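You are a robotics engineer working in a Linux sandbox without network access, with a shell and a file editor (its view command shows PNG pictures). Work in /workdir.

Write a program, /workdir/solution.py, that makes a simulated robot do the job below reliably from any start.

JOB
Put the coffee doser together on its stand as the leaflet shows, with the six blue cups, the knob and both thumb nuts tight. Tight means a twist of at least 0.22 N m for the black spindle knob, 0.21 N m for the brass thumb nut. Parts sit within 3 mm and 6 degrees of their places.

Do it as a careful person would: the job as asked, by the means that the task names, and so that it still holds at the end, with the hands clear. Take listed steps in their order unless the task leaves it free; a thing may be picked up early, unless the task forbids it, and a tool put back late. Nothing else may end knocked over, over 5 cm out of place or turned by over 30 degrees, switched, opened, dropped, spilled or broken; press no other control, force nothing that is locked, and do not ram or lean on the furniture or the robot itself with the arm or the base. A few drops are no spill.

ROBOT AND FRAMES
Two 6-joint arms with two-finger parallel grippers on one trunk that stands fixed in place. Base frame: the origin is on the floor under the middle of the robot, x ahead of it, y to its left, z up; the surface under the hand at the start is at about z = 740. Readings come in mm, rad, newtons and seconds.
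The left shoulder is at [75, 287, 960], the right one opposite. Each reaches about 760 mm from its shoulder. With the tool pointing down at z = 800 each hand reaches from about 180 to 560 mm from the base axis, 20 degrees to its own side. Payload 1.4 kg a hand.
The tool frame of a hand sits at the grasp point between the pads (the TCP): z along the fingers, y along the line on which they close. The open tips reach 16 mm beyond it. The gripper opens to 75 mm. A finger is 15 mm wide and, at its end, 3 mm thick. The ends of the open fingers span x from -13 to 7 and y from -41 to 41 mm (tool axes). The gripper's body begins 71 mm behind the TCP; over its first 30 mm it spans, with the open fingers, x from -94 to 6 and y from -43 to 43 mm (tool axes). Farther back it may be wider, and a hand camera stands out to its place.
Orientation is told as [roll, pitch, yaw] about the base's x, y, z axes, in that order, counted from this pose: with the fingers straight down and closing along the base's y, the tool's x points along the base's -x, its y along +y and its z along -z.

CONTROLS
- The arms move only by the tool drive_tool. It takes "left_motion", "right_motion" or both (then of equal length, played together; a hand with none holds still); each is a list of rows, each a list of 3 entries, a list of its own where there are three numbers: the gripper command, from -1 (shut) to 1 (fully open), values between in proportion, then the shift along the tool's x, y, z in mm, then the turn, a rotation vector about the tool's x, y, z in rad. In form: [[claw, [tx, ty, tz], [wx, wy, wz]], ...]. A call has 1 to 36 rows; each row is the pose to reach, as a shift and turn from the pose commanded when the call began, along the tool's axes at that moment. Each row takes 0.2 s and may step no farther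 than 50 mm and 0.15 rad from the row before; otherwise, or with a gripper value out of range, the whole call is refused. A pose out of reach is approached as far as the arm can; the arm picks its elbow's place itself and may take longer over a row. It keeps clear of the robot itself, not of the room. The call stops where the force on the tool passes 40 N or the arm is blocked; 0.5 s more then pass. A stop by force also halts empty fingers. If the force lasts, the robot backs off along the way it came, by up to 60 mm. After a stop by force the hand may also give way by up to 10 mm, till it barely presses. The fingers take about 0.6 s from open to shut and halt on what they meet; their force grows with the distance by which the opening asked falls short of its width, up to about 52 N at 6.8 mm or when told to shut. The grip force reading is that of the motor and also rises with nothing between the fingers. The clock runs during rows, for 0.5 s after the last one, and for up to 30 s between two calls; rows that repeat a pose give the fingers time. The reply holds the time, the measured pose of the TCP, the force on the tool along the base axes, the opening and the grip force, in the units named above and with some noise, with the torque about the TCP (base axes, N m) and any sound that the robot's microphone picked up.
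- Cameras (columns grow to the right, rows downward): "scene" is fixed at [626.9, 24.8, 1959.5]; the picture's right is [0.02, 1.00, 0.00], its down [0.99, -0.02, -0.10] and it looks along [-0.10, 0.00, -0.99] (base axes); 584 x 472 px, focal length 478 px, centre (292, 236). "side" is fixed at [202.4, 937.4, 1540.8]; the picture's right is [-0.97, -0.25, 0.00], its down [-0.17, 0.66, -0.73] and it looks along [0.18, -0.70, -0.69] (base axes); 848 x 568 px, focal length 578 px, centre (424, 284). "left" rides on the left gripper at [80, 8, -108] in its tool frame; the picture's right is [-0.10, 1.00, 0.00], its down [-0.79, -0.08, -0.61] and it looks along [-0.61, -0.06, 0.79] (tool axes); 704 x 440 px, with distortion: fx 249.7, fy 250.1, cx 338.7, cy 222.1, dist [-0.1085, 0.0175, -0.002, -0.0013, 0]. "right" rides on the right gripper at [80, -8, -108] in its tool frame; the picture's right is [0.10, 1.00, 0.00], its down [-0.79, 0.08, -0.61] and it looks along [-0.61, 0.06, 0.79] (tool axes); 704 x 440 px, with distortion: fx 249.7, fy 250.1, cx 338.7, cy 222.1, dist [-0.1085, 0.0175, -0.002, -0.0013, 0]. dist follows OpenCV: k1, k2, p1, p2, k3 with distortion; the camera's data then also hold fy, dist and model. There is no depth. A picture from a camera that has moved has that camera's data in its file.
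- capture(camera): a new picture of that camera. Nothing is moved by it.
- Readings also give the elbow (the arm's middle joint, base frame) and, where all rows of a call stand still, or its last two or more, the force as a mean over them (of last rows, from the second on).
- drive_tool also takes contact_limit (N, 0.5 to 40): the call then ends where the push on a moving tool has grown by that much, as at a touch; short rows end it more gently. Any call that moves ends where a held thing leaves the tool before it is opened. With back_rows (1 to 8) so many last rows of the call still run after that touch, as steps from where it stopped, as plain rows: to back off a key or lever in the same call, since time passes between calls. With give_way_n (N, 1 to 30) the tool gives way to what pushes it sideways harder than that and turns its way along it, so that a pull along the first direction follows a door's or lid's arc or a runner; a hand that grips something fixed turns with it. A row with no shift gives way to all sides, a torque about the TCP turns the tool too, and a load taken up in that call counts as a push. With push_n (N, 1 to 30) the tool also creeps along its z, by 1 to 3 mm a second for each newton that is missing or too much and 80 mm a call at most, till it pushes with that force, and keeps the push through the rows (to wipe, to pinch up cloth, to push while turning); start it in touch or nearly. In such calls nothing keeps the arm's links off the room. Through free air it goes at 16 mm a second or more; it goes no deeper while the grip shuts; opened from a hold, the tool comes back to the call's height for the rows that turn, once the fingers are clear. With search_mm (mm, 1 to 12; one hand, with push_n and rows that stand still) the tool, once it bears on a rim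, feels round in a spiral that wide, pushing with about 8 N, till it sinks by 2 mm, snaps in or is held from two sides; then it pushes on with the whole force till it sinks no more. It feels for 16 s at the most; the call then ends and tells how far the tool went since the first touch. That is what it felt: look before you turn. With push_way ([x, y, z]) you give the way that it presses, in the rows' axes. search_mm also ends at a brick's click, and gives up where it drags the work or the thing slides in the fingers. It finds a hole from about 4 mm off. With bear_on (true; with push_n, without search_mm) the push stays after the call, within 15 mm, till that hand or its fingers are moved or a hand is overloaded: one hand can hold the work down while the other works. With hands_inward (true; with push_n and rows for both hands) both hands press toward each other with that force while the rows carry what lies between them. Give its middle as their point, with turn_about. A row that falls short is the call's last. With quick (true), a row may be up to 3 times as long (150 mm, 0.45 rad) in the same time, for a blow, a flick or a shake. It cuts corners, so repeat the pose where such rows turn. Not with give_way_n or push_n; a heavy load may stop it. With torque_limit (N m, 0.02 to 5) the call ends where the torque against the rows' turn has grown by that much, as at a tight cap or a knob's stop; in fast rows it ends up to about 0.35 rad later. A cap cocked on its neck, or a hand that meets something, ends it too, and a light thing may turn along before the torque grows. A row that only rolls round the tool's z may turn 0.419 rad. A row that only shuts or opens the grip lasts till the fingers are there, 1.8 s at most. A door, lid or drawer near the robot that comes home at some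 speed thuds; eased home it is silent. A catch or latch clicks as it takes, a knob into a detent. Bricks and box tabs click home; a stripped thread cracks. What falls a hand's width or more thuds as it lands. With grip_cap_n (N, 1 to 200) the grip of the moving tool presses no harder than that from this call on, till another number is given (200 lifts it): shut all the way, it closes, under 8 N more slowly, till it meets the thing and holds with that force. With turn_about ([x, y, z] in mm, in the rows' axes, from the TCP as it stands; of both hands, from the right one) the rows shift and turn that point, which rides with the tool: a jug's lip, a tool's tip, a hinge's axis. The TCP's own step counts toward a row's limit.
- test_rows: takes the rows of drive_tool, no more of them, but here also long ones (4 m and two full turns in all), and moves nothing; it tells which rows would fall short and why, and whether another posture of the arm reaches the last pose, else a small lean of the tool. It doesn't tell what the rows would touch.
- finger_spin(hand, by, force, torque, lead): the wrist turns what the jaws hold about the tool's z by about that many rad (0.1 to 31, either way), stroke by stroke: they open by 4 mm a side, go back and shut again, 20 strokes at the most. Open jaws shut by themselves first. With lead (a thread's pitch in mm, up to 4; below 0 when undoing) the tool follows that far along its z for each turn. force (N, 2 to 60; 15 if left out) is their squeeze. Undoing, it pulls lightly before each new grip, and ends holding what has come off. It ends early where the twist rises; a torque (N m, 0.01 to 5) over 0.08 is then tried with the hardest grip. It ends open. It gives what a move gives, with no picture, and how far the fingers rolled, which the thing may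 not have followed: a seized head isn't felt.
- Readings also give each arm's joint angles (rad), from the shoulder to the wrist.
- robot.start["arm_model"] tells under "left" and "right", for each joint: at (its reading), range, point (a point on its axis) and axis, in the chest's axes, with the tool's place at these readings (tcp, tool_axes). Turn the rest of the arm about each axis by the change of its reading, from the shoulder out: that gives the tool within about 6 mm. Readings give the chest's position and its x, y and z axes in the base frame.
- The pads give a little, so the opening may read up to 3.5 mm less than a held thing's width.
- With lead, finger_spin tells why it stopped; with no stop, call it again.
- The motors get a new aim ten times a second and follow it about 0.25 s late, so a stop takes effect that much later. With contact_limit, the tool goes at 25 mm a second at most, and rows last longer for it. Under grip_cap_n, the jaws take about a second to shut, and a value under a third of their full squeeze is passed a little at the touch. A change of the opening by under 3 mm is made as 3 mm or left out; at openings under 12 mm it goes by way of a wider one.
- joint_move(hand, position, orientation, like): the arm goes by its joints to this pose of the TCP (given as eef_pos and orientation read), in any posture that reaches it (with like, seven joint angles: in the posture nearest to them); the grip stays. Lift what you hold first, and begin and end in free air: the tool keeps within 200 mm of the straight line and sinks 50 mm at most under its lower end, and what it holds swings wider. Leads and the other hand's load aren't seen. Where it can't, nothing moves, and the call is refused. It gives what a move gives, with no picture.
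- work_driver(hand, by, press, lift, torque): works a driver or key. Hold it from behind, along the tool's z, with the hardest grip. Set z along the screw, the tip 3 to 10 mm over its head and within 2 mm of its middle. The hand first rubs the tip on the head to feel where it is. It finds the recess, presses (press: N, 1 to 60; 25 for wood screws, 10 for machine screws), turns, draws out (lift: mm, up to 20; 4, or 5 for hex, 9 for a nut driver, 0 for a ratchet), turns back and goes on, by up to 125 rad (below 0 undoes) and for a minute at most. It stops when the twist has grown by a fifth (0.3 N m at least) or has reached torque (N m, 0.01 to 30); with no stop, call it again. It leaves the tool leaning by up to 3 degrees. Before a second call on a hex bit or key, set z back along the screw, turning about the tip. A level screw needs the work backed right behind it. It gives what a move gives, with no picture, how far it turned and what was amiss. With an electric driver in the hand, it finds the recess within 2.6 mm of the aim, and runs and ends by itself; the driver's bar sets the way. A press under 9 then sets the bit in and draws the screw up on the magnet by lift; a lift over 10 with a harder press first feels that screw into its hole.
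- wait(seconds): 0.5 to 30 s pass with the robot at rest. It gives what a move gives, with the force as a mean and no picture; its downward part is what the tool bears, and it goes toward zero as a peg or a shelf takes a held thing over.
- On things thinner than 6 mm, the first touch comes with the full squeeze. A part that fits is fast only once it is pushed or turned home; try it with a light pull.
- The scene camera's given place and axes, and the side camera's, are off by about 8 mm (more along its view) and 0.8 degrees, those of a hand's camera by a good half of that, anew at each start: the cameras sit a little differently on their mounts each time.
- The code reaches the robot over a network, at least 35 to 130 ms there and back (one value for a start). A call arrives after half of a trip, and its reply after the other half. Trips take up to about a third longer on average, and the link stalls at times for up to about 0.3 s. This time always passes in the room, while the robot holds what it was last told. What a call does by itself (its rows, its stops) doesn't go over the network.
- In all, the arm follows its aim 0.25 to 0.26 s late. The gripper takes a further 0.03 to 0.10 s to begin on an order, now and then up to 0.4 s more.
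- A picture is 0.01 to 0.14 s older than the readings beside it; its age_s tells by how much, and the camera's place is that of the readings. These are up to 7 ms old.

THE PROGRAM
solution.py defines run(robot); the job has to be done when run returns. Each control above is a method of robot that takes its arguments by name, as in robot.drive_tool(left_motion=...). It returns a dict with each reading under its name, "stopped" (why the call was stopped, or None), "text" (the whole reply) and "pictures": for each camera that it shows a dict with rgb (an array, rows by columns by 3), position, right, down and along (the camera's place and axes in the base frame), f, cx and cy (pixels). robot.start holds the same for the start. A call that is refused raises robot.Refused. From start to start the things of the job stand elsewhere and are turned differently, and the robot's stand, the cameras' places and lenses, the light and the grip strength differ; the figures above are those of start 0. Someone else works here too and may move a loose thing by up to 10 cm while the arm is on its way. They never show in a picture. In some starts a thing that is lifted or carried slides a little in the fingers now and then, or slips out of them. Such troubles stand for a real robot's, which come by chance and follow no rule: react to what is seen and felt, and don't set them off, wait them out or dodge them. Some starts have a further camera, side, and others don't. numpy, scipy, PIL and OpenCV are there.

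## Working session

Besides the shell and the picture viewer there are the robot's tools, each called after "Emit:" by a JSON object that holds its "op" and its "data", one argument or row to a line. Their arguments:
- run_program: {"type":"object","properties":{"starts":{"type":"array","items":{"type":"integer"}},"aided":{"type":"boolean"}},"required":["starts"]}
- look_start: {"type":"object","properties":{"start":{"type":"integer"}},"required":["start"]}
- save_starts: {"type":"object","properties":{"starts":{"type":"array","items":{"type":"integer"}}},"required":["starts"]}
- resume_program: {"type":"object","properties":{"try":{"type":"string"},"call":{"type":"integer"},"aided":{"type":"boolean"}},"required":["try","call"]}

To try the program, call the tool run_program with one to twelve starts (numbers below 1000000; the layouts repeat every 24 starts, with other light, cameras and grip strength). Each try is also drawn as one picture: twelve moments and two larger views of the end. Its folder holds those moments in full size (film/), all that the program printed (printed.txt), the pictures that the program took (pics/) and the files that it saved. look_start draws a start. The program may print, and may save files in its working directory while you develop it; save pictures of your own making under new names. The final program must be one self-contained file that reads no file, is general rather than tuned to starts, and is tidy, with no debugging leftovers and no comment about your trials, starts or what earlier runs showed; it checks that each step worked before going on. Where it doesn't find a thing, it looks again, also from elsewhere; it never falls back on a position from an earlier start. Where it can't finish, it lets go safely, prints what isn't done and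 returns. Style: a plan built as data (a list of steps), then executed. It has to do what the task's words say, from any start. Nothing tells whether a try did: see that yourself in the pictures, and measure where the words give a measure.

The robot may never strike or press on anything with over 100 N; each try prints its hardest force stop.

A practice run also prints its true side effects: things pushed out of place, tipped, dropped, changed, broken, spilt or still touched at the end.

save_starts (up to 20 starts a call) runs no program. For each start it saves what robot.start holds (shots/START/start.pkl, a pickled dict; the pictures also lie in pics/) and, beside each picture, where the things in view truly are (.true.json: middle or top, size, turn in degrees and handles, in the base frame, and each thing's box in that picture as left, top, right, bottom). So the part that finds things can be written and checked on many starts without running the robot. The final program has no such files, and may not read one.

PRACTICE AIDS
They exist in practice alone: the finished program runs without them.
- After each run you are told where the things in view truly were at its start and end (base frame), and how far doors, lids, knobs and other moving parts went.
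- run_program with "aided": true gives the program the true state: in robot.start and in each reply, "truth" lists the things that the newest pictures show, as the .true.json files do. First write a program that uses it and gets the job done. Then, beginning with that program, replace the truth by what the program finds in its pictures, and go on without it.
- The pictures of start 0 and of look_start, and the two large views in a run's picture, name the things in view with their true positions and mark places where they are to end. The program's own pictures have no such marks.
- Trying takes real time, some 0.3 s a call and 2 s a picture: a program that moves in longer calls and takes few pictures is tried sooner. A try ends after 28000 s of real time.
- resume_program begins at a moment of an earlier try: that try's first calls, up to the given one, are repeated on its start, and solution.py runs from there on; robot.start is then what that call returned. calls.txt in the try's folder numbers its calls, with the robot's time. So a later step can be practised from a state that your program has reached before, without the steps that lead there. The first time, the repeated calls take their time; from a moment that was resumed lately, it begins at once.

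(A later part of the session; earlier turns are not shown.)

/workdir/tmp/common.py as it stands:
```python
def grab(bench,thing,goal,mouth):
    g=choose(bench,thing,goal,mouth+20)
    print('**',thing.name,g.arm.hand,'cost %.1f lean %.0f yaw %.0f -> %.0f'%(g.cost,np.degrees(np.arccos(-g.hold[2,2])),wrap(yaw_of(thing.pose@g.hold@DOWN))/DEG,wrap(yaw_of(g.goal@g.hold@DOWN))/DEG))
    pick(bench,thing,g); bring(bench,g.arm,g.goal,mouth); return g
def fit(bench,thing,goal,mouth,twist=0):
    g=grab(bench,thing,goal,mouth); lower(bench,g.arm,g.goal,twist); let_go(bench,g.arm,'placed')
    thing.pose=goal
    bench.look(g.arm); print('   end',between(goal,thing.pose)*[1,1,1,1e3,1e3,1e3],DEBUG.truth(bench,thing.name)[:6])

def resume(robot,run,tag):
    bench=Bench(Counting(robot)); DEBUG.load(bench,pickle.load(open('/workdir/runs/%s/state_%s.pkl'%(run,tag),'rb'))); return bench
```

```bash
cd /workdir; ls runs | tail -20; grep -v "^   look#" runs/023_start0/log.txt | cut -c1-170 | sed -n 1,150p
```

```text
018_start0
019_start49
019_start50
019_start51
019_start54
019_start55
019_start56
019_start60
019_start61
019_start62
019_start66
019_start67
019_start70
020_start66
021_start66
023_start0
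023_start1
023_start19
026_start0
027_start0
   find stand [(1.93, [510.7, 161.3, 740.0])]
   find leaflet [(2.16, [720.0, 71.2, 740.0])]
   find plate [(2.54, [553.5, 405.7, 740.0])]
   find disc [(2.59, [509.8, 550.9, 740.0])]
   find rotor [(2.49, [351.7, 364.0, 740.0])]
   find bridge [(2.82, [493.2, -13.6, 740.0])]
   find lid [(2.42, [713.2, -256.5, 740.0])]
   find holder [(2.28, [567.8, -128.8, 740.0])]
   find cup [(2.76, [290.0, 153.8, 740.0]), (2.73, [437.6, -144.8, 740.0]), (2.73, [341.7, 5.0, 740.0]), (2.69, [402.9, -74.7, 740.0]), (2.61, [537.5, -252.3, 740.0]), (2
   find red cup [(2.84, [348.1, -150.7, 740.0]), (2.8, [475.8, -87.6, 740.0])]
   find knob [(2.87, [659.6, 174.0, 740.0])]
   find nut [(2.52, [352.5, 99.1, 740.0]), (2.41, [270.8, -14.6, 740.0])]
   find spacer [(2.57, [352.3, 163.3, 740.0]), (2.44, [267.1, 83.9, 740.0])]
   find hopper [(2.51, [649.8, -119.3, 740.0]), (1.21, [434.1, -74.8, 740.0])]
   mount [-2.7 -0.5  3.1 -1.7 -0.8 -4.9]
   mount [ 0.   3.3 -1.6 -4.5 -3.1  5.3]
== state ready call 37 t 98.9
** pick plate [553.4 405.9 740. ] left cost 0.6 lean 23 yaw -11 -> -31 [-4.1  2.4 28. ] to [510.7 161.3 785. ] tilt 0 t 99
   settle 0.4443116004944435 [ 0.5  0.1  0.9  3.1  5.6 -2.8]
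   gap 27.7 52.2
   hold [-0.4  0.2 -0.8 -3.4 -8.   1.4]
   slid [ 0.1 -0.1 -0.1  0.8 -2.3 -2.9]
   at [-0.5 -0.6 88.9] [ 0.4  6.5 -1.7] [-1.1, 0.1, -1.2] 27.7
   at [ 0.8 -2.3 80.2] [-2.6 -5.6 -4.4] [-0.6, 1.3, -1.3] 27.7
   at [-0.1 -0.  72.8] [-0.7 -0.1 -0.6] [-0.6, 0.2, -0.8] 27.7
   at [ 0.3  1.5 64.3] [-1.  -0.1  2.7] [-1.2, -0.3, -0.5] 27.7
   at [ 0.2  0.4 56.1] [-1.  -0.   0.4] [-0.5, 0.5, -0.2] 27.7
   at [-0.1 -1.  47.9] [-0.9 -0.2 -2.4] [-1.0, 0.7, -1.2] 27.7
   at [ 0.3 -0.8 40.3] [-0.6 -3.3  0.3] [-0.3, -0.6, 0.0] 27.7
   at [-0.4  0.  32. ] [ 2.1 -1.5  1.5] [-1.2, 0.4, -0.8] 27.7
   at [ 1.6 -0.1 24.8] [-5.4 -1.9 -3.5] [0.1, -0.4, -1.1] 27.7
   stuck [ -0.3   0.4  18.6  -5.6 -13.3  12. ] [0. 0.]
   at [-0.8 -0.8 22.2] [-1.   3.4  0.3] [-2.7, 1.9, -1.7] 27.7
   stuck [ 0.5 -0.3 20.2  0.5 -3.   8.4] [ 0.2 -0.2]
   at [-0.5  0.3 15.2] [0.9 5.  1.8] [0.8, 0.2, -2.4] 27.7
   at [-0.3 -0.2  6.7] [  1.2   2.5 -13.3] [0.5, -0.2, 0.6] 27.7
   at [-0.1 -0.2  0.8] [  2.2   4.9 -13.3] [0.2, 0.3, 3.4] 27.7
   end [ -0.3  -0.2   0.3  -5.6   1.6 -14.4] True [([518.0, 155.0, 796.0], -90.0, 0)]
== state s01 call 69 t 157.8
** pick rotor [351.6 364.1 740. ] left cost 0.4 lean 23 yaw 4 -> -11 [-2.3  0.4 29.5] to [510.7 161.3 795. ] tilt 0 t 158
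   settle 0.9502567368213937 [-0.5  0.8 -1.  -3.1  3.8  2.9]
   gap 37.1 51.8
   hold [ 0.3 -0.   0.8  4.7 -5.6 -4.5]
   slid [-0.1 -0.  -0.1  1.2 -0.3  3.3]
   at [ 0.  -1.1 79.3] [-1.7  5.1 -2.2] [-0.1, 0.6, -2.1] 37.1
   at [-0.3  0.3 69. ] [3.6 0.4 4.4] [0.4, -0.1, -3.1] 37.1
   at [-2.6 -0.9 59.2] [-4.2  3.7 -4.6] [-1.1, 0.2, -2.4] 37.1
   at [-0.6 -0.1 50.2] [ 0.2 -1.9 -1.9] [-0.2, -0.2, -1.4] 37.1
   at [-0.7  0.5 42.1] [ 2.  -1.3  0.2] [-0.5, 0.0, -1.7] 37.1
   at [-0.1  1.  32.4] [ 0.7 -0.6  1.3] [-1.2, -0.3, -1.8] 37.1
   at [-0.3  0.5 23.7] [-1.   2.9  2.4] [0.9, 0.7, -1.9] 37.1
   at [-0.3  0.2 14.8] [-1.8  0.1  1.7] [1.0, 0.9, -2.4] 37.1
   at [ 0.3 -0.   7.6] [ 1.6 -5.4 -0.5] [1.4, 0.4, -1.7] 37.1
   at [0.7 0.8 1.2] [ 1.4 -4.1  1.3] [0.8, 0.9, 0.1] 37.1
   at [ 0.1 -0.   1.1] [ 1.7 -3.6 -0.6] [1.2, 0.9, 0.4] 37.1
   end [-0.1  0.   0.3 -0.7 -0.3  9.7] True [([518.0, 155.0, 813.0], -89.0, 0)]
== state s02 call 94 t 203.4
** pick cup [338.5   4.3 740. ] left cost 0.5 lean 23 yaw -40 -> -11 [-2.2  1.9 32.5] to [562.7 160.7 795. ] tilt 0 t 203
   settle 0.25086102280889283 [-0.   0.3 -0.4 -5.1  7.  -2.2]
   gap 31.2 52.2
   hold [ -0.2   0.1   0.5   8.1 -19.1   2.2]
   slid [ -0.2   0.1  -0.  -10.2  -1.6  -0. ]
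   at [ 1.3  0.3 12.9] [ 5.6 -1.9 -0.2] [0.4, -0.2, 0.9] 31.2
   at [1.2 0.6 5.7] [-4.  -3.1 -0.2] [1.2, -1.3, 0.8] 31.2
   stuck [ 1.9  0.5  4.3  4.3 -3.   0.6] [0. 0.]
   at [ 0.9 -0.1  6.3] [-0.7 -6.9  1.9] [5.4, -1.4, -0.7] 31.2
   stuck [ 0.7 -0.3  1.  -0.9 -6.6  1.3] [-0.9 -0.3]
   end [-0.3 -0.1 -0.4 -4.3 -3.5  0. ] True [([518.0, 155.0, 813.0], -90.0, 0), ([296.0, 146.0, 762.0], -45.0, 0), ([548.0, -260.0, 762.0], 94.0, 0), ([447.0, -153.0, 762
== state s03 call 116 t 247.2
** pick cup [289.3 154.6 740. ] left cost 0.6 lean 23 yaw -40 -> -31 [-2.2  1.9 32.5] to [537.3 206.1 795. ] tilt 0 t 247
   settle 0.9307586889536481 [ 0.9 -0.3 -2.1 -1.  -0.8 -2.8]
   gap 31.6 52.0
   hold [-1.1  1.1  2.   2.9 -7.3  5.6]
   slid [ 0.1 -0.3 -0.3  0.9 -1.3  0.2]
   at [ 0.8  0.4 13. ] [-6.6 -0.7 -0.8] [1.2, 0.0, 0.4] 31.6
   at [ 0.6 -0.8  4.8] [-1.  -5.4  2.8] [1.1, -0.1, 1.7] 31.6
   at [ 0.7 -1.3 -1.1] [-1.9 -2.4 -4.3] [1.7, -0.4, 3.4] 31.6
   end [-0.1 -0.  -0.8 -5.6 -4.4 -0.1] True [([518.0, 155.0, 813.0], -89.0, 0), ([544.0, 200.0, 817.0], -36.0, 0), ([548.0, -260.0, 762.0], 94.0, 0), ([447.0, -153.0, 762
== state s04 call 133 t 285.2
** pick cup [401.3 -74.2 740. ] left cost 0.8 lean 23 yaw -50 -> -41 [-1.9  2.2 32.5] to [536.2 116.  795. ] tilt 0 t 285
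   settle 0.752251245427224 [ 0.1  0.8 -0.3 -0.6  7.8 -1.3]
   gap 31.6 51.9
   hold [ -0.3   0.5  -0.4  -6.1 -10.3   1.1]
   slid [-0.1  0.4  0.2  3.2 -0.8  0.1]
   at [ 0.6  0.8 13.5] [-2.8 -1.2  0.3] [-0.4, 0.1, 1.0] 31.6
   at [ 1.3 -1.2  4.5] [-2.1 -4.  -2.9] [1.3, 0.8, 1.5] 31.6
   at [ 0.7 -1.3 -0.8] [-5.1 -6.4  1.5] [0.4, -0.4, 2.4] 31.6
   end [-0.1  0.2 -0.3 -4.7 -3.   0. ] True [([518.0, 155.0, 813.0], -89.0, 0), ([544.0, 200.0, 817.0], -36.0, 0), ([548.0, -260.0, 762.0], 94.0, 0), ([447.0, -153.0, 762
== state s05 call 151 t 321.9
** pick cup [ 435.5 -146.3  740. ] left cost 0.8 lean 35 yaw -50 -> -11 [-2.4  2.9 31.9] to [485.3 206.6 795. ] tilt 0 t 322
   settle 0.19898259212486927 [-0.1  0.1 -0.3  2.8 -6.7  3.5]
   gap 32.0 52.0
   hold [-1.2  1.7  0.4 -6.1  2.3 -5.1]
   slid [-0.6  0.6  0.2  3.7  4.9  0.1]
   at [-0.1 -0.5 12.7] [-4.4  0.4  2.3] [0.0, -0.3, 1.0] 32.0
   at [ 0.5 -0.3  3.7] [-0.8 -0.2 -3.7] [-0.3, -0.7, 1.7] 32.0
   at [ 1.2 -0.  -0.6] [-0.   0.2  0.5] [-1.0, 0.8, 4.6] 32.0
   end [-0.  -0.1 -0.8  0.9 -3.1  0. ] True [([518.0, 155.0, 813.0], -89.0, 0), ([544.0, 200.0, 817.0], -36.0, 0), ([548.0, -260.0, 762.0], 94.0, 0), ([492.0, 200.0, 817.
== state s06 call 169 t 360.4
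** pick cup [ 537.6 -256.3  740. ] right cost 0.9 lean 35 yaw 10 -> 39 [-3.7 -0.7 31.9] to [484.2 116.6 795. ] tilt 0 t 360
   settle 0.29417248997731726 [ 0.4 -0.1 -1.  -3.6  9.9  3.3]
   gap 31.6 51.9
   hold [ -0.9  -0.3   0.8   6.1 -15.4  -2.7]
   slid [-0.3 -0.1  0.1 -0.9 -0.8 -0. ]
   at [-0.4  0.6 13.9] [-1.7 -3.1  2.3] [-0.5, 0.2, 1.0] 31.6
   at [ 0.7 -0.7  6.1] [ 1.9 -1.8 -1.6] [-2.1, -1.0, 1.2] 31.6
   at [ 1.5  0.9 -0.1] [ 8.5 -2.8 -3.6] [-0.3, -0.4, 2.0] 31.6
   end [ 0.5 -0.3 -0.2  1.4  0.8 -0.1] True [([518.0, 155.0, 813.0], -89.0, 0), ([544.0, 201.0, 817.0], -36.0, 0), ([493.0, 110.0, 817.0], 122.0, 0), ([492.0, 200.0, 817.
== state s07 call 189 t 403.1
** pick cup [ 425.7 -341.6  740. ] right cost 1.3 lean 40 yaw -10 -> 39 [-4.   0.7 31.4] to [458.7 161.9 795. ] tilt 0 t 403
   settle 0.4316537078282628 [ 0.2 -0.4 -1.2 -1.6 11.3 -1.4]
   gap 30.8 51.6
   hold [ -0.5  -0.    1.1  -1.9 -16.   -1.4]
   slid [-0.2  0.1  0.  -3.8 -0.9 -0.3]
   at [ 0.4  1.1 12.1] [ 3.  -7.3 -0.6] [0.7, 0.1, 1.7] 30.8
   at [0.6 1.9 6. ] [ 6.9 -2.7  5.1] [0.3, -0.6, 2.4] 30.8
   at [ 1.   0.5 -0.4] [ 0.6 -2.4 -0.9] [0.4, 1.0, 1.7] 30.8
   end [ 0.1 -0.1 -0.5  0.2  2.  -0. ] True [([518.0, 155.0, 813.0], -89.0, 0), ([544.0, 201.0, 817.0], -36.0, 0), ([493.0, 110.0, 817.0], 122.0, 0), ([492.0, 200.0, 817.
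== state s08 call 208 t 439.9
** pick disc [510.  552.9 740. ] left cost 0.6 lean 23 yaw 34 -> -31 [-3.3 -1.9 25. ] to [510.7 161.3 831. ] tilt 0 t 440
   settle 0.5673465064164985 [-0.5  0.1  0.6  1.8  4.3 -0.4]
   gap 30.8 52.4
   hold [ 0.7  0.4 -0.9  0.6 -5.6  2.2]
   slid [ 0.1 -0.1  1.9  0.4 -0.6 27.8]
   at [-0.1 -0.5 41.8] [ 4.4  2.7 -2.7] [4.7, -0.1, -1.6] 30.8
   at [-0.6 -1.7 32.6] [-3.5  0.6 -2.5] [0.5, 0.1, -1.6] 30.8
   at [-1.2  0.2 23.8] [-0.   6.5  0.8] [0.0, 0.1, -1.0] 30.8
   at [-0.4 -0.1 15.5] [-1.1  3.2  0.5] [0.5, -0.5, -1.0] 30.8
   at [-0.8 -0.3  7.1] [ 0.1 -1.1 -0. ] [-0.2, 0.5, -0.9] 30.8
   at [0.5 0.8 0.5] [-0.1  0.   3. ] [-0.5, -0.4, 0.8] 30.8
   end [ 0.4  0.1  0.6 -4.7  5.3 -0.2] True [([518.0, 155.0, 843.0], -150.0, 0)]
== state s09 call 231 t 490.9
** pick spacer [352.7 162.2 740. ] left cost 0.5 lean 30 yaw -20 -> -21 [-1.8  0.7 35.3] to [563.9 257.7 798. ] tilt 0 t 491
   settle 1.6296381610154105 [-1.4  0.4 -0.8 11.2 12.3  0.8]
   gap 20.7 51.7
   hold [  1.2  -0.4   0.7  -4.8 -11.1  -0.8]
   slid [-0.1  0.1  0.1  1.9 -0.1 -0.1]
   at [-0.4  1.8 73.9] [4.8 0.6 2.2] [4.5, 0.0, 0.9] 20.7
   at [ 0.4 -1.2 66. ] [-4.9 -5.4 -2.7] [0.4, 0.7, 2.2] 20.7
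   at [ 1.1 -0.1 56.1] [-0.4 -7.5  2.3] [-0.1, -0.2, 1.2] 20.7
   at [ 0.8 -0.2 48.2] [ 3.  -6.7  0.4] [-0.3, 0.5, 1.7] 20.7
   at [ 0.5 -0.8 39.4] [ 0.5 -8.9 -4.2] [1.8, 1.2, 1.6] 20.7
   at [ 0.3 -0.1 31.1] [-0.7 -5.2 -0. ] [0.6, -0.6, 0.3] 20.7
   at [ 0.2 -0.3 21.1] [-1.5 -1.   1.6] [-1.7, 0.1, 1.0] 20.7
   at [ 0.7 -0.3 13.6] [-1.4  0.2  1.6] [0.3, -0.4, 2.3] 20.7
   at [0.1 0.3 5.9] [ 1.5 -7.3 -4.3] [0.5, -1.1, 1.7] 20.7
   at [ 0.6 -0.7 -0.6] [-0.2 -9.4 -3.2] [0.3, 0.1, 2.1] 20.7
   end [ 0.3  0.2  0.6 -4.2  0.2  0. ] True [([570.0, 252.0, 821.0], 33.0, 0), ([275.0, 75.0, 762.0], -4.0, 0)]
== state s10 call 258 t 541.0
** pick spacer [266.1  84.  740. ] left cost 1.1 lean 35 yaw -60 -> -41 [-1.   1.8 34.9] to [561.6  63.7 798. ] tilt 0 t 541
```

```bash
cd /workdir; grep -v "^   look#" runs/023_start0/log.txt | cut -c1-150 | sed -n 150,420p | grep -v "^   stroke\|^   twist\|^   at " | head -120; grep "stuck" runs/023_start1/log.txt | head -70
```

```text
** pick spacer [266.1  84.  740. ] left cost 1.1 lean 35 yaw -60 -> -41 [-1.   1.8 34.9] to [561.6  63.7 798. ] tilt 0 t 541
   settle 1.3590671429188896 [-1.1 -0.1 -0.3 -3.2 18.3 -5.1]
   gap 20.7 52.3
   slide 0.7533175745566633 0.7908661660320174 [ -2.2   4.7   2.  192.2  91.5  -9.4]
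   hold [  0.1  -0.3   0.3   6.  -17.3   5.1]
   slide 0.7243521321690903 0.7667640865660391 [ -3.4   3.2   1.8 148.7 165.3  23.7]
   slid [-0.1  0.4  0.4 -7.7  5.3 -0. ]
   slide 0.7538683273441483 0.7968466144445586 [ -3.9   3.9   2.  162.7 155.9   3.9]
   stuck [ 1.8 -1.3 40.3 -2.9 -9.3 -0.5] [0. 0.]
   stuck [  2.   -1.3  33.8  -5.5 -17.   -1.1] [-0.4  0.3]
   slide 0.4332035492847403 0.5205625918790538 [ -3.7   3.9  10.8 145.4 131.3   3.2]
   stuck [ -1.5   0.7  24.8 139.6 110.3   0.6] [-0.2  0.2]
   slide 0.11618391219799261 0.37005557155325836 [  4.1  -2.5 -12.3  66.   26.1  -3.7]
   stuck [ 4.4 -3.  10.2 67.  23.6 -8.1] [ 0.8 -0.2]
   stuck [  6.   -5.2  11.  -11.1 -34.4 -21.5] [-1.7  1.6]
   slide 0.33375944199873736 0.37909178426483425 [ -3.4   2.5 -19.  110.3  77.7  -8.5]
   stuck [  6.3  -5.4  10.6 -16.3 -29.1 -10.2] [-1.5  3.2]
   slide 0.3459299125309054 0.38168069067633476 [-12.6  11.1 -19.1  92.8  89.1  -7.4]
   stuck [  6.7  -5.5  11.6 -20.2 -34.8  -9.3] [-3.1  1.4]
   stuck [  6.7  -5.3  12.  -22.9 -37.8  -9.9] [-3.1  2.5]
   slide 0.41659840148991845 0.45627157784503586 [ -2.9   2.4  -0.2 -18.2  10.7   2.3]
   stuck [  5.7  -5.8  23.9 -25.3 -48.7  -5.2] [-4.8  2.3]
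   stuck [  3.8  -3.7  32.5 -26.8 -51.3  -8.5] [-3.7  1.8]
   stuck [  2.5  -2.5  38.5 -27.2 -27.1 -11.3] [-3.   2.2]
   stuck [  2.2  -2.4  30.9  -8.7 -27.5  -3.7] [-3.   2.2]
   stuck [  2.   -1.8  34.2 -15.9 -22.2 -10.6] [-2.1  3.5]
   stuck [  1.7  -1.6  37.3 -17.9 -19.2 -11.5] [-2.6  3.9]
   slide 0.7142432863935053 0.7473836336523867 [  4.4  -4.8   0.1  -2.2   5.2 -10.3]
   stuck [  1.4  -1.6  29.3  -6.2 -20.3  -8.6] [-2.6  3.9]
   stuck [  1.3  -1.7  28.8  -9.1 -19.6  -4.6] [-3.2  2.9]
   stuck [  1.1  -1.7  28.2 -10.2 -13.5  -4.4] [-1.6  2.6]
   stuck [  1.1  -1.3  17.7  -8.8 -11.6  -3.4] [-1.6  2.6]
Trouble: the spacer does not go in
   slid [-0.2 -0.3 -0.  -1.6 -0.8 -0. ]
   down [ 2.4  0.1  0.1  3.7 -8.9 -1.7]
** pick spacer [482.4 530.8 740. ] left cost 1.0 lean 35 yaw 30 -> -41 [-1.   1.8 34.9] to [561.6  63.7 798. ] tilt 0 t 742
   settle 0.5038773822302862 [ 0.3  0.4 -1.5  0.2 -2.7  0.5]
   gap 20.3 52.3
   slide 0.7608017156714686 0.7930620985056388 [  -5.    -2.5    2.3 -102.7  180.8   -1. ]
   hold [-0.4  0.5  1.   7.8  1.9 -0.6]
   slide 0.7314011058051806 0.7750729376821438 [ -3.6   3.5   1.9 150.3 174.1  13.6]
   slide 0.7479575811927847 0.7876295148894176 [ -3.4   3.3   1.9 157.6 172.4  21. ]
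   slid [-0.1  0.6  0.3 -2.1 -0.6  0. ]
   slide 0.7172543803467785 0.7794081808140751 [ -3.6   3.4   1.8 155.9 178.9  11.4]
   stuck [  1.1  -1.1  22.6  -4.8 -13.4  -1.3] [0. 0.]
   stuck [  1.5  -1.   21.8  -7.4 -11.2  -2.5] [-0.5  0.7]
   end [-0.   0.4 -0.5 -3.4 -1.7  0. ] True [([570.0, 252.0, 821.0], 33.0, 0), ([570.0, 59.0, 821.0], 6.0, 0)]
== state s11 call 379 t 797.4
** pick knob [657.5 172.8 740. ] left cost 6.9 lean 48 yaw -60 -> -21 [-4.1  7.1 25.5] to [510.7 161.3 861. ] tilt 0 t 797
   wide 0.4153588484810195 0.516452556414525
   wide 0.5137104509404368 0.5985109092448061
   settle 6.295844365452345 [  5.7  -1.6   7.7   0.3 -22.6  -1.4]
   gap 39.0 51.8
   wide 0.5136812699206035 0.6105011069592555
   hold [-1.9  1.1 -5.5 -7.9 18.1  1.8]
   slid [ 1.  -1.2 -0.2 -2.9  0.4  0.1]
   stuck [  4.5   0.3   9.3  -9.8 -28.2   3.9] [0. 0.]
   stuck [  0.6  -1.5   9.3  -8.3 -19.2   0. ] [-2.2 -0.2]
   stuck [-1.7  0.   9.2 -3.6 -9.8 -2.9] [-2.3  0.6]
   stuck [  3.    0.2   9.4  -5.7 -31.5   6.1] [-1.7  0.8]
   stuck [  3.4  -1.3   9.4  -9.  -27.2  -3.9] [-0.9  0.6]
   stuck [ -0.5  -1.6   9.3  -6.2 -18.3  -1.6] [-3.   0.3]
   stuck [  0.5   2.3   9.3  -5.  -23.9   3.4] [-3.1  1.1]
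   stuck [-4.5  0.9  8.5 -4.2 -8.8  3.9] [-4.8 -0.2]
   end [-0.2 -0.1  2.4 -2.3 -5.4  0.1] True [([518.0, 155.0, 875.0], -7.0, 0)]
== state s12 call 426 t 886.9
** stroke left cost 5.5 lean 23 [ 50. -80.] t 886.9
   settle 0.6184031387722071 [-0.3  0.4 -0.3  1.1  8.5  3.3]
   height 6.2 seen [-0.3  0.1  6.4] [-0.9  1.1  0.1  4.   5.  -0. ]
   height 4.3 seen [0.  0.  4.3] [ 1.3 -1.  -0.9 -0.3  2.6  0. ]
   height 2.1 seen [0.  0.  2.1] [ 0.4 -0.2 -0.4 -3.2 -5.7 -0. ]
   height 0.0 seen [-0.2 -0.  -0.2] [ 0.4  0.6 -0.2  1.4 -1.8 -0. ]
   [470 drive_tool] stopped in row 19 (left hand): the torque grew by the amount asked; the commanded pose is now the measured one
   met the left arm was stopped: stopped in row 19 (left hand): the torque grew by the amount asked; the commanded pose is now the measured one
   height 0.0 seen [ 0.1 -0.2 -0.6] [-0.1 -0.5 -1.1  0.3 -0.  -0. ]
   height 0.0 seen [ 0.  -0.2 -0.5] [-0.6  0.1 -0.7 -3.3  1.9  0. ]
   tight [([518.0, 155.0, 866.0], -30.0, 0)]
== state s13 call 492 t 1225.3
** pick bridge [492.  -14.1 740. ] left cost 7.2 lean 30 yaw 1 -> -93 [-37.8  -0.6  19.3] to [562.7 160.7 860. ] tilt 4 t 1225
   settle 0.7809765005607385 [-0.6  0.6 -1.5 -9.6  1.2  1. ]
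   gap 46.0 51.7
   hold [ 0.7 -0.5  1.6 12.6 -1.3 -1.7]
   slide 0.1637900754472616 0.6367869219600912 [  1.1  -1.4  -8.3 185.2 -34.6  24.6]
   slid [  -3.7    0.7   -1.1  -53.  -192.3  -11.7]
   end [ 0.1 -0.1  0.1  4.2 -1.3  0.4] True [([570.0, 155.0, 849.0], -90.0, 0)]
== state s14 call 509 t 1265.0
** pick nut [270.2 -13.8 740. ] left cost 1.1 lean 23 yaw -50 -> -1 [-2.8  3.4 19. ] to [563.9 257.7 861. ] tilt 0 t 1265
   settle 0.9559001218876311 [  0.6  -0.5  -0.3 -14.1  -4.    0.9]
   gap 26.9 51.8
   slide 0.6117482320297556 0.6418145377635487 [  2.6  -3.8  -2.7 -30.7 -27.4   4.3]
   hold [-1.1  1.2  0.1 13.2  5.6  1.2]
   slid [-0.5  0.7  0.4 -5.1 -8.5 -0.1]
   end [-0.1 -0.1  1.3 -1.5 -1.7  0. ] True [([570.0, 252.0, 870.0], 179.0, 0)]
== state s15 call 526 t 1302.2
** stroke left cost 7.2 lean 30 [ 60. -70.] t 1302.2
   settle 0.9603601427971121 [ 0.2  1.1 -1.9 -8.2  0.9 -1.9]
   height 5.5 seen [ 0.1 -0.1  5.2] [ 0.5  1.1  0.   2.  -0.6 -0. ]
   height 3.4 seen [-0.  -0.   3.4] [-0.5  0.4 -0.3 -3.1 -0.6  0. ]
   height 1.6 seen [0.1 0.  1.5] [-0.5  1.   0.3  4.9 -1.1 -0. ]
   height 0.0 seen [-0.   0.  -0.1] [ 1.   0.9 -0.2  2.3 -2.9 -0. ]
   [571 drive_tool] stopped in row 32 (left hand): the torque grew by the amount asked; the commanded pose is now the measured one
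   met the left arm was stopped: stopped in row 32 (left hand): the torque grew by the amount asked; the commanded pose is now the measured one
   height 0.0 seen [-0.   0.  -0.3] [ 0.5  1.6  0.4  3.1 -5.1 -0. ]
   height 0.0 seen [-0.   0.  -0.2] [  1.4   0.9  -0.2  -5.9 -19.6  -0. ]
   tight [([570.0, 252.0, 862.0], 148.0, 0)]
== state s16 call 587 t 1673.3
** pick nut [351.6  99.5 740. ] left cost 1.4 lean 35 yaw -30 -> -21 [-5.1  2.9 18.4] to [561.6  63.7 861. ] tilt 0 t 1673
   settle 0.6901781307896567 [ 0.6  0.4 -0.5 -1.2 -1.5 -2.7]
   gap 26.9 51.6
   hold [-0.6  0.4  0.5 -0.7 -1.8  2.8]
   slide 0.6466328196868294 0.6830343679389024 [  7.8  -3.8  -3.1 -16.6 -38.  -34.8]
   slid [-0.7  0.2  0.3 -0.3 -2.6  0. ]
   end [ 0.1  0.1  1.  -1.5 -1.   0. ] True [([570.0, 252.0, 862.0], 148.0, 0)]
== state s17 call 604 t 1706.4
** stroke left cost 8.6 lean 44 [ 30. -80.] t 1706.4
   settle 0.9325757998711531 [ 0.   0.9  1.2 -0.9 11.  -0.1]
   height 5.5 seen [ 0.  -0.   5.8] [-0.2  0.1 -1.5 -0.9  3.2  0. ]
   height 4.3 seen [ 0.  -0.1  4.3] [-1.2  0.6 -1.4 -4.8 -3.5  0. ]
   height 2.8 seen [-0.  -0.   2.8] [-0.7  0.4 -0.2  0.3 -1.4 -0. ]
   height 1.3 seen [-0.   0.   1.2] [-1.3  0.3 -1.5  0.2  4.1  0. ]
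   stuck [ 1.7 -0.7 69.2 -3.4 -8.3 -6. ] [0. 0.]
   stuck [ 1.7  0.3 67.2 -0.5 -5.8  8.2] [-0.8  0.4]
   stuck [  0.9   0.1  36.7  -2.8  -6.9 -12.5] [-0.2  0.1]
   stuck [-0.1 -1.1 21.  -6.  -3.9  2.6] [-0.1  0. ]
   stuck [-0.   0.3 20.3 -9.3 -1.4 27.1] [-0.4  0.8]
   stuck [ -0.8  -0.1   7.2   3.8  -7.1 -20.5] [-0.2  0.4]
   stuck [-0.   0.1  8.8 -3.5  5.8 -1.6] [1.4 1.3]
   stuck [ 0.  -0.2  4.2 -1.9  3.  29.5] [ 0.7 -0. ]
   stuck [ 2.1  2.2  6.6  9.2 -7.4  8.9] [0. 0.]
   stuck [ 1.9  1.   5.6  9.1 -6.3  2.6] [0. 0.]
   stuck [  0.1   0.8   5.3   7.8 -12.3   4.7] [-0.9 -0.5]
   stuck [  1.    1.6   3.8  10.8 -16.    4. ] [0. 0.]
   stuck [  1.7   3.1   6.1  15.9 -10.8   1.9] [-0.5 -0.8]
   stuck [ 1.4 -1.  68.2 -0.5 -3.9  0.8] [0. 0.]
   stuck [  2.8  -2.3   8.2 -11.8 -15.1  -2.6] [0. 0.]
```

```bash
cd /workdir; grep -h "twist\|^\*\* stroke" runs/023_start0/log.txt runs/023_start1/log.txt | cut -c1-150; ls runs/026_start0 runs/027_start0; cat tmp/e.py | head -60
```

```text
** stroke left cost 5.5 lean 23 [ 50. -80.] t 886.9
   twist 0.07 yaw -2.1 [ -2.8 -14.8   5.3 -13.3 -11.7 -14.4] [3.9, -2.2, 1.0] 39.0
   twist 0.05 yaw -4.8 [ -7.9 -13.9   3.9  -9.6 -11.2  -8.6] [5.4, -2.5, 1.2] 39.0
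   twist 0.08 yaw -6.9 [ -7.2 -18.   10.8 -17.2 -10.4 -15.8] [4.1, -2.9, 0.7] 39.0
   twist 0.14 yaw -9.5 [ -7.2 -17.2   9.2 -15.4 -10.6 -13.8] [5.9, -2.7, 1.7] 39.0
   twist 0.12 yaw -12.2 [ -7.9 -14.8   5.3 -12.3 -10.5 -10.5] [5.8, -3.7, 0.5] 39.0
   twist 0.08 yaw -14.5 [ -8.5 -14.5   4.8 -11.1 -13.6 -13.1] [4.9, -2.9, 0.2] 39.0
   twist 0.13 yaw -16.6 [ -9.4 -15.3   5.3 -13.2 -16.1 -21.4] [3.9, -3.3, 1.8] 39.0
   twist 0.24 yaw -18.8 [ -9.2 -17.8  10.6 -19.5 -15.9 -27.5] [5.8, -3.2, 0.8] 38.6
   twist 0.19 yaw -21.5 [ -9.5 -14.2   3.2 -11.7 -17.2 -22.3] [4.0, -4.5, 0.5] 38.6
   twist 0.2 yaw -23.6 [ -9.9 -14.2   3.8 -12.3 -18.4 -30.8] [2.5, -2.4, -1.1] 38.6
   twist 0.25 yaw -25.5 [ -7.8 -20.3  14.9 -24.2 -15.2 -41.1] [3.5, -3.0, 1.4] 38.6
   twist 0.26 yaw -27.8 [ -8.4 -18.4  11.7 -22.1 -18.2 -44.2] [4.9, -2.9, 1.2] 38.6
   twist 0.33 yaw -30.1 [ -8.8 -17.   10.  -21.  -19.1 -47.9] [4.4, -1.9, 1.0] 38.6
   twist 0.35 yaw -32.4 [ -9.4 -16.1   7.7 -18.1 -22.2 -51.4] [4.4, -2.0, -0.4] 38.6
   twist 0.43 yaw -34.3 [ -9.7 -16.9   9.7 -21.5 -25.8 -61.7] [0.9, -1.3, -0.3] 38.6
** stroke left cost 7.2 lean 30 [ 60. -70.] t 1302.2
   twist 0.16 yaw -1.6 [  8.3 -22.1  23.4 -27.  -17.9 -25.1] [4.7, -0.5, 0.2] 26.1
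   twist 0.2 yaw -3.7 [  1.3 -22.9  24.3 -29.8 -20.9 -32.9] [5.4, -1.6, 1.5] 26.1
   twist 0.19 yaw -6.0 [ -7.4 -18.8  17.  -24.4 -21.8 -35.4] [4.9, -2.3, 2.4] 26.1
   twist 0.24 yaw -8.6 [ -5.7 -15.3  10.5 -17.3 -17.5 -33.5] [5.1, -2.2, 1.5] 26.1
   twist 0.25 yaw -10.7 [ -5.  -18.7  18.2 -26.1 -16.2 -40.5] [5.3, -1.7, 1.5] 26.1
   twist 0.29 yaw -13.1 [ -5.4 -16.5  13.3 -20.7 -17.9 -41.9] [5.1, -2.0, 1.9] 26.1
   twist 0.33 yaw -15.2 [ -6.  -15.1  10.1 -17.8 -21.4 -49.9] [3.7, -1.9, 1.3] 26.1
   twist 0.37 yaw -17.6 [ -5.9 -15.    9.8 -17.1 -21.8 -50.5] [1.6, -2.1, 0.0] 26.1
   twist 0.44 yaw -20.0 [ -6.6 -14.5   8.7 -16.5 -24.2 -53.6] [4.3, -1.4, 0.9] 26.1
** stroke left cost 8.6 lean 44 [ 30. -80.] t 1706.4
   twist 0.19 yaw -1.3 [ -7.8 -28.   31.4 -32.1 -25.4 -34.7] [3.9, -4.7, 1.5] 26.5
   twist 0.18 yaw -3.7 [ -8.4 -28.1  30.9 -31.2 -27.7 -35.8] [4.6, -3.9, 0.8] 26.5
   twist 0.18 yaw -6.1 [ -9.9 -24.6  22.7 -23.2 -31.8 -36.6] [2.7, -2.6, 0.7] 26.5
   twist 0.21 yaw -8.4 [ -9.9 -23.6  20.4 -21.3 -34.8 -40.2] [3.4, -4.1, 0.4] 26.5
   twist 0.27 yaw -10.6 [-10.  -21.   15.1 -16.8 -35.5 -45.5] [4.1, -4.4, 0.2] 26.5
   twist 0.3 yaw -13.2 [ -8.4 -23.3  21.1 -22.  -31.1 -43.6] [3.5, -3.7, 0.3] 26.5
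   twist 0.26 yaw -15.8 [ -7.7 -19.3  11.2  -7.3 -30.9 -39.3] [3.2, -4.1, -0.2] 26.9
   twist 0.27 yaw -18.3 [ -7.4 -19.6  11.3  -6.2 -30.  -40.9] [3.3, -2.4, 1.0] 26.9
   twist 0.32 yaw -20.9 [ -7.4 -18.9   7.8   2.  -30.6 -35.4] [4.6, -4.8, -0.6] 26.9
   twist 0.25 yaw -23.6 [ -7.9 -21.2  13.1  -2.6 -29.5 -31.8] [4.1, -3.6, -0.7] 26.5
   twist 0.19 yaw -26.1 [ -7.7 -22.4  15.   -2.9 -30.  -30.3] [3.9, -3.9, 1.5] 26.5
   twist 0.1 yaw -28.8 [ -7.2 -23.8  16.6  -1.7 -27.4 -26.8] [3.1, -3.1, -0.4] 26.5
   twist 0.17 yaw -1.7 [ -7.9 -15.4  23.4 -27.9 -24.8 -25.2] [3.9, -2.9, 0.4] 26.1
   twist 0.21 yaw -3.9 [ -7.1 -12.5  16.4 -21.5 -24.9 -32.3] [3.5, -4.0, 0.9] 26.1
   twist 0.22 yaw -6.4 [ -6.1  -9.1   8.1 -11.2 -22.7 -32. ] [3.6, -3.2, 1.4] 26.1
   twist 0.34 yaw -8.3 [ -8.5 -15.8  21.  -23.2 -32.8 -42.5] [2.8, -2.8, 1.1] 26.1
   twist 0.38 yaw -10.8 [ -7.8 -13.2  14.7 -15.7 -30.3 -42.7] [3.6, -3.2, 0.3] 26.1
   twist 0.41 yaw -13.1 [ -8.  -12.5  12.9 -13.3 -32.5 -43.7] [3.2, -3.4, 0.4] 26.5
   twist 0.4 yaw -15.6 [ -8.5 -15.5  17.  -14.  -35.4 -43.4] [2.4, -4.0, 0.0] 26.5
   twist 0.3 yaw -18.5 [ -8.1 -13.9  13.6  -6.3 -31.5 -35.9] [3.3, -2.6, 1.2] 26.5
   twist 0.33 yaw -20.5 [ -9.2 -15.3  15.2  -6.  -37.3 -42.4] [2.8, -2.1, 1.4] 26.9
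   twist 0.32 yaw -23.4 [ -8.1 -14.7  14.2  -3.4 -33.1 -34.8] [3.9, -3.7, 0.0] 26.9
   twist 0.32 yaw -26.3 [ -6.1 -12.    8.1   5.7 -26.4 -27.2] [4.5, -3.4, 1.1] 26.9
   twist 0.24 yaw -28.5 [ -6.4 -12.7  10.    3.3 -28.4 -33.9] [3.5, -3.5, -0.2] 26.5
   twist 0.22 yaw -31.4 [ -5.   -9.6   3.1  10.7 -21.2 -28.7] [3.4, -2.6, 0.2] 26.5
   twist 0.1 yaw -34.4 [ -4.4 -12.    8.4  23.2 -15.9 -19.6] [3.6, -2.9, 1.0] 26.5
** stroke left cost 5.5 lean 23 [ 40. -90.] t 743.3
   twist 0.16 yaw -1.3 [  7.4 -12.    2.6  -8.4 -15.5 -30.4] [4.4, -1.4, 0.4] 39.7
   twist 0.24 yaw -3.4 [  7.1 -10.8   0.4  -7.7 -17.  -37.2] [1.0, -1.3, 0.1] 39.7
   twist 0.28 yaw -5.7 [  5.5 -14.    5.8 -12.9 -17.6 -41.7] [1.2, -0.4, 0.6] 39.7
   twist 0.34 yaw -8.2 [  0.7 -13.    3.8 -10.5 -20.2 -43.2] [0.9, -0.9, -0.8] 39.7
   twist 0.37 yaw -10.7 [ -6.2 -11.2   0.8  -8.6 -18.8 -41.5] [3.7, -4.1, 2.5] 39.7
   twist 0.17 yaw -13.4 [ -7.5 -16.2   9.5 -14.5 -18.1 -37.4] [2.6, -2.2, 0.6] 39.7
   twist 0.19 yaw -15.8 [ -7.3 -15.9   9.8 -15.6 -17.9 -39.2] [1.4, -0.8, -0.9] 39.7
   twist 0.2 yaw -18.4 [ -7.  -16.    9.6 -14.1 -16.8 -35.7] [1.4, -0.9, -0.2] 39.7
   twist 0.17 yaw -21.0 [ -6.8 -13.3   4.5  -8.6 -16.  -34. ] [3.6, -3.0, 0.4] 39.7
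   twist 0.22 yaw -22.8 [ -5.5 -20.3  17.7 -22.5 -15.4 -46.1] [0.7, -2.1, 0.8] 39.7
   twist 0.23 yaw -25.8 [ -2.9 -12.2   2.6  -7.5 -15.9 -38.8] [1.2, -1.6, -1.2] 39.7
   twist 0.31 yaw -27.7 [ -3.5 -19.   15.5 -19.6 -16.5 -48.4] [2.4, -1.4, 0.8] 39.7
   twist 0.32 yaw -30.0 [ -3.7 -16.2   9.7 -14.2 -20.  -53.6] [2.0, -2.0, 1.0] 39.7
   twist 0.4 yaw -32.0 [ -6.5 -20.4  17.9 -22.5 -21.4 -59.7] [2.5, -2.3, 2.2] 39.7
   twist 0.44 yaw -34.6 [ -7.  -14.2   6.9 -11.8 -21.7 -58.4] [3.3, -2.6, 1.0] 39.7
** stroke left cost 7.2 lean 30 [ 50. -80.] t 1150.5
   twist 0.16 yaw -1.9 [ 11.3 -14.9   5.9  -8.9 -17.  -21.5] [5.7, -1.8, 0.9] 26.7
   twist 0.14 yaw -4.2 [ 10.7 -13.2   2.8  -7.6 -19.7 -26.5] [2.4, -0.9, -0.2] 26.5
   twist 0.03 yaw -6.9 [  8.7 -11.4  -0.9  -4.2 -20.7 -21.2] [2.8, -1.3, 1.1] 26.5
   twist 0.11 yaw -9.1 [  5.4 -11.5  -1.1  -4.2 -25.5 -26.4] [4.6, -1.7, 1.2] 26.2
   twist 0.19 yaw -11.5 [ -2.4 -16.5   9.8 -14.3 -19.  -30.2] [3.7, -1.3, 1.2] 26.2
   twist 0.18 yaw -13.8 [ -3.8 -11.3   0.1  -5.  -19.4 -32.6] [4.6, -1.9, 0.8] 26.2
   twist 0.27 yaw -16.0 [ -2.7 -16.9  11.2 -15.  -17.7 -37.4] [4.1, -1.7, 0.4] 25.9
   twist 0.26 yaw -18.4 [ -3.1 -19.1  15.4 -19.1 -18.7 -39.9] [3.6, -2.2, 0.9] 25.9
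   twist 0.37 yaw -20.6 [ -3.8 -16.    7.6 -12.2 -21.7 -45.9] [-0.8, -1.6, 0.6] 26.2
   twist 0.38 yaw -22.9 [ -5.2 -14.3   5.1 -10.5 -26.3 -49.5] [4.2, -1.2, 0.8] 26.2
   twist 0.43 yaw -25.3 [ -5.3 -13.    2.4  -6.7 -26.7 -50.6] [4.0, -1.5, 0.3] 26.2
** stroke left cost 8.9 lean 44 [ 20. -80.] t 1513.5
   twist 0.18 yaw -1.5 [ -9.  -27.8  29.7 -31.4 -29.2 -29.7] [2.4, -4.2, 0.9] 26.7
   twist 0.21 yaw -3.9 [ -8.8 -23.7  20.7 -24.2 -30.2 -31.4] [3.9, -3.6, 1.2] 26.7
   twist 0.21 yaw -6.1 [ -9.  -29.3  33.2 -36.  -31.8 -36.9] [2.0, -2.6, 1.0] 26.7
   twist 0.26 yaw -8.4 [ -9.4 -20.4  13.3 -16.8 -33.6 -40.3] [3.3, -3.4, 1.2] 26.7
   twist 0.25 yaw -10.5 [-10.8 -18.9   9.1 -12.1 -40.5 -45.5] [3.4, -3.8, 1.5] 26.7
   twist 0.29 yaw -13.1 [ -9.5 -15.7   3.2  -7.1 -36.5 -45.5] [2.4, -3.1, 0.1] 26.7
   twist 0.36 yaw -15.2 [ -8.6 -22.1  19.3 -23.7 -35.5 -52.2] [2.3, -3.3, 0.1] 26.7
   twist 0.33 yaw -17.5 [ -8.5 -18.4   8.2  -9.6 -38.3 -55.9] [3.4, -3.6, 0.5] 26.7
   twist 0.3 yaw -20.2 [ -8.  -22.   16.  -14.9 -37.  -49.6] [2.2, -2.6, 1.1] 26.7
   twist 0.34 yaw -23.1 [ -7.4 -22.   14.7  -9.3 -34.5 -42.3] [3.3, -3.6, 1.4] 26.7
   twist 0.24 yaw -25.5 [ -6.7 -24.4  19.5 -12.3 -32.8 -43.1] [3.0, -2.4, 0.4] 26.7
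   twist 0.24 yaw -28.4 [ -6.8 -21.2  11.2  -1.3 -31.5 -36.2] [3.1, -2.8, -0.3] 26.7
   twist 0.17 yaw -30.9 [ -6.5 -22.7  14.2  -2.6 -30.7 -35.7] [4.3, -2.9, -1.5] 26.7
   twist 0.15 yaw -34.0 [ -4.6 -24.4  17.   -2.2 -21.5 -25.5] [3.9, -2.1, -1.5] 26.5
   twist 0.13 yaw -1.7 [ -8.  -30.   52.3 -55.  -22.9 -30.2] [2.8, -3.1, 0.6] 26.5
   twist 0.16 yaw -4.3 [ -8.7 -19.4  29.7 -36.3 -24.2 -26.9] [3.2, -4.8, 0.3] 26.2
   twist 0.08 yaw -6.4 [ -8.8 -18.4  26.4 -32.4 -26.9 -34.5] [3.2, -3.8, 1.8] 26.2
   twist 0.22 yaw -8.4 [ -9.1 -23.9  36.9 -40.8 -31.7 -42.9] [3.7, -3.7, 0.7] 26.2
   twist 0.32 yaw -10.9 [ -9.  -18.5  24.7 -27.6 -31.8 -44.1] [3.3, -3.2, 1.1] 26.2
   twist 0.37 yaw -12.8 [ -8.8 -23.3  33.7 -35.9 -35.6 -54.2] [2.1, -3.5, 1.6] 26.2
   twist 0.46 yaw -15.5 [ -8.8 -16.7  17.8 -18.3 -34.8 -50.1] [2.0, -3.9, 1.0] 26.2
runs/026_start0:
calls.txt
drives.pkl
film
film.png
looks.pkl
pics
printed.txt
solution.py

runs/027_start0:
calls.txt
drives.pkl
film
film.png
looks.pkl
pics
printed.txt
rec.pkl
solution.py
CASE=('023_start0','s15',573,'nut',upright(52,97,115)); VAR=[(44,0,0),(44,1,0),(30,1,0),(52,1,0),(44,1,3),(23,1,0)]
exec(open('/workdir/tmp/common.py').read())
def run(robot):
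    RUN,TAG,CALL,NAME,PLACE=CASE
    b=resume(robot,RUN,TAG); b.robot.n=CALL
    d=[d for d in pickle.load(open('/workdir/runs/%s/drives.pkl'%RUN,'rb')) if d['n']<=CALL][-1]
    seat=b.one('stand').pose@PLACE
    thing=min(b.all(NAME,'placed'),key=lambda t:norm(t.middle()-origin(seat))); thing.pose=seat
    arm=b.arms[d['hand']=='right']; arm.aim,arm.q,arm.drag,arm.bias=d['aim'],d['q'],d['drag'],d['bias']; arm.read(robot.start); arm.opening=GRIPS[NAME].width+GRIPS[NAME].room+2
    s=Screwing(b,thing,seat); s.measure(); rec=[]
    def show(tag):
        b.picture(arm.hand); r=arm.reply
        rec.append((tag,[t[1] for t in DEBUG.truth(b,NAME)],s.yaw(),arm.q,arm.aim,arm.bias,r[arm.hand+'_ft_force'],r[arm.hand+'_moment'])); pickle.dump(rec,open('rec.pkl','wb'))
        print(tag,'truth',[t[1] for t in DEBUG.truth(b,NAME)],'hand %.1f'%((s.yaw()-s.first)/DEG),'Mz',r[arm.hand+'_moment'][2],'lag',((arm.aim-arm.q)*1e3).round(0),'gap',arm.gap,'mis',misfit_tool(s)[:3])
    s.first,s.last=20*DEG,-40*DEG
    for lean,ff,deeper in VAR:
        print('--- lean',lean,'ff',ff,'deeper',deeper)
        s.hold=shift(x=deeper)@holds_of(NAME)[list(np.round(LEANS/DEG)).index(lean),0,0]
        arm.drive(arm.line(s.tool(s.last,0),8)); s.measure(); show('start')
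        if VAR.index((lean,ff,deeper)):
            arm.drive(s.swing(s.last,s.last+40*DEG,0.06),0.0,[0,0,0,0,0,0.1]); show('loosened')
        s.go_back(); s.measure(); arm.settle(s.tool(s.first,0),apply(inv(s.hold),[(0,0,5)])[0],0.7,4); arm.set_fingers(0.0); show('shut')
        yaw=s.first; M=0
        while yaw>s.last:
            yaw-=3*DEG
            arm.drive(arm.joints_for(s.tool(yaw,s.height)[None]),wrench=[0,0,0,0,0,-M*ff],rest=2); show('  ')
            M=np.clip(9.5*(abs(arm.aim-arm.q)[5]-0.015),0,0.4)
        arm.drive([arm.q],wrench=NO_PUSH,rest=0); arm.set_fingers(40); show('open')
```

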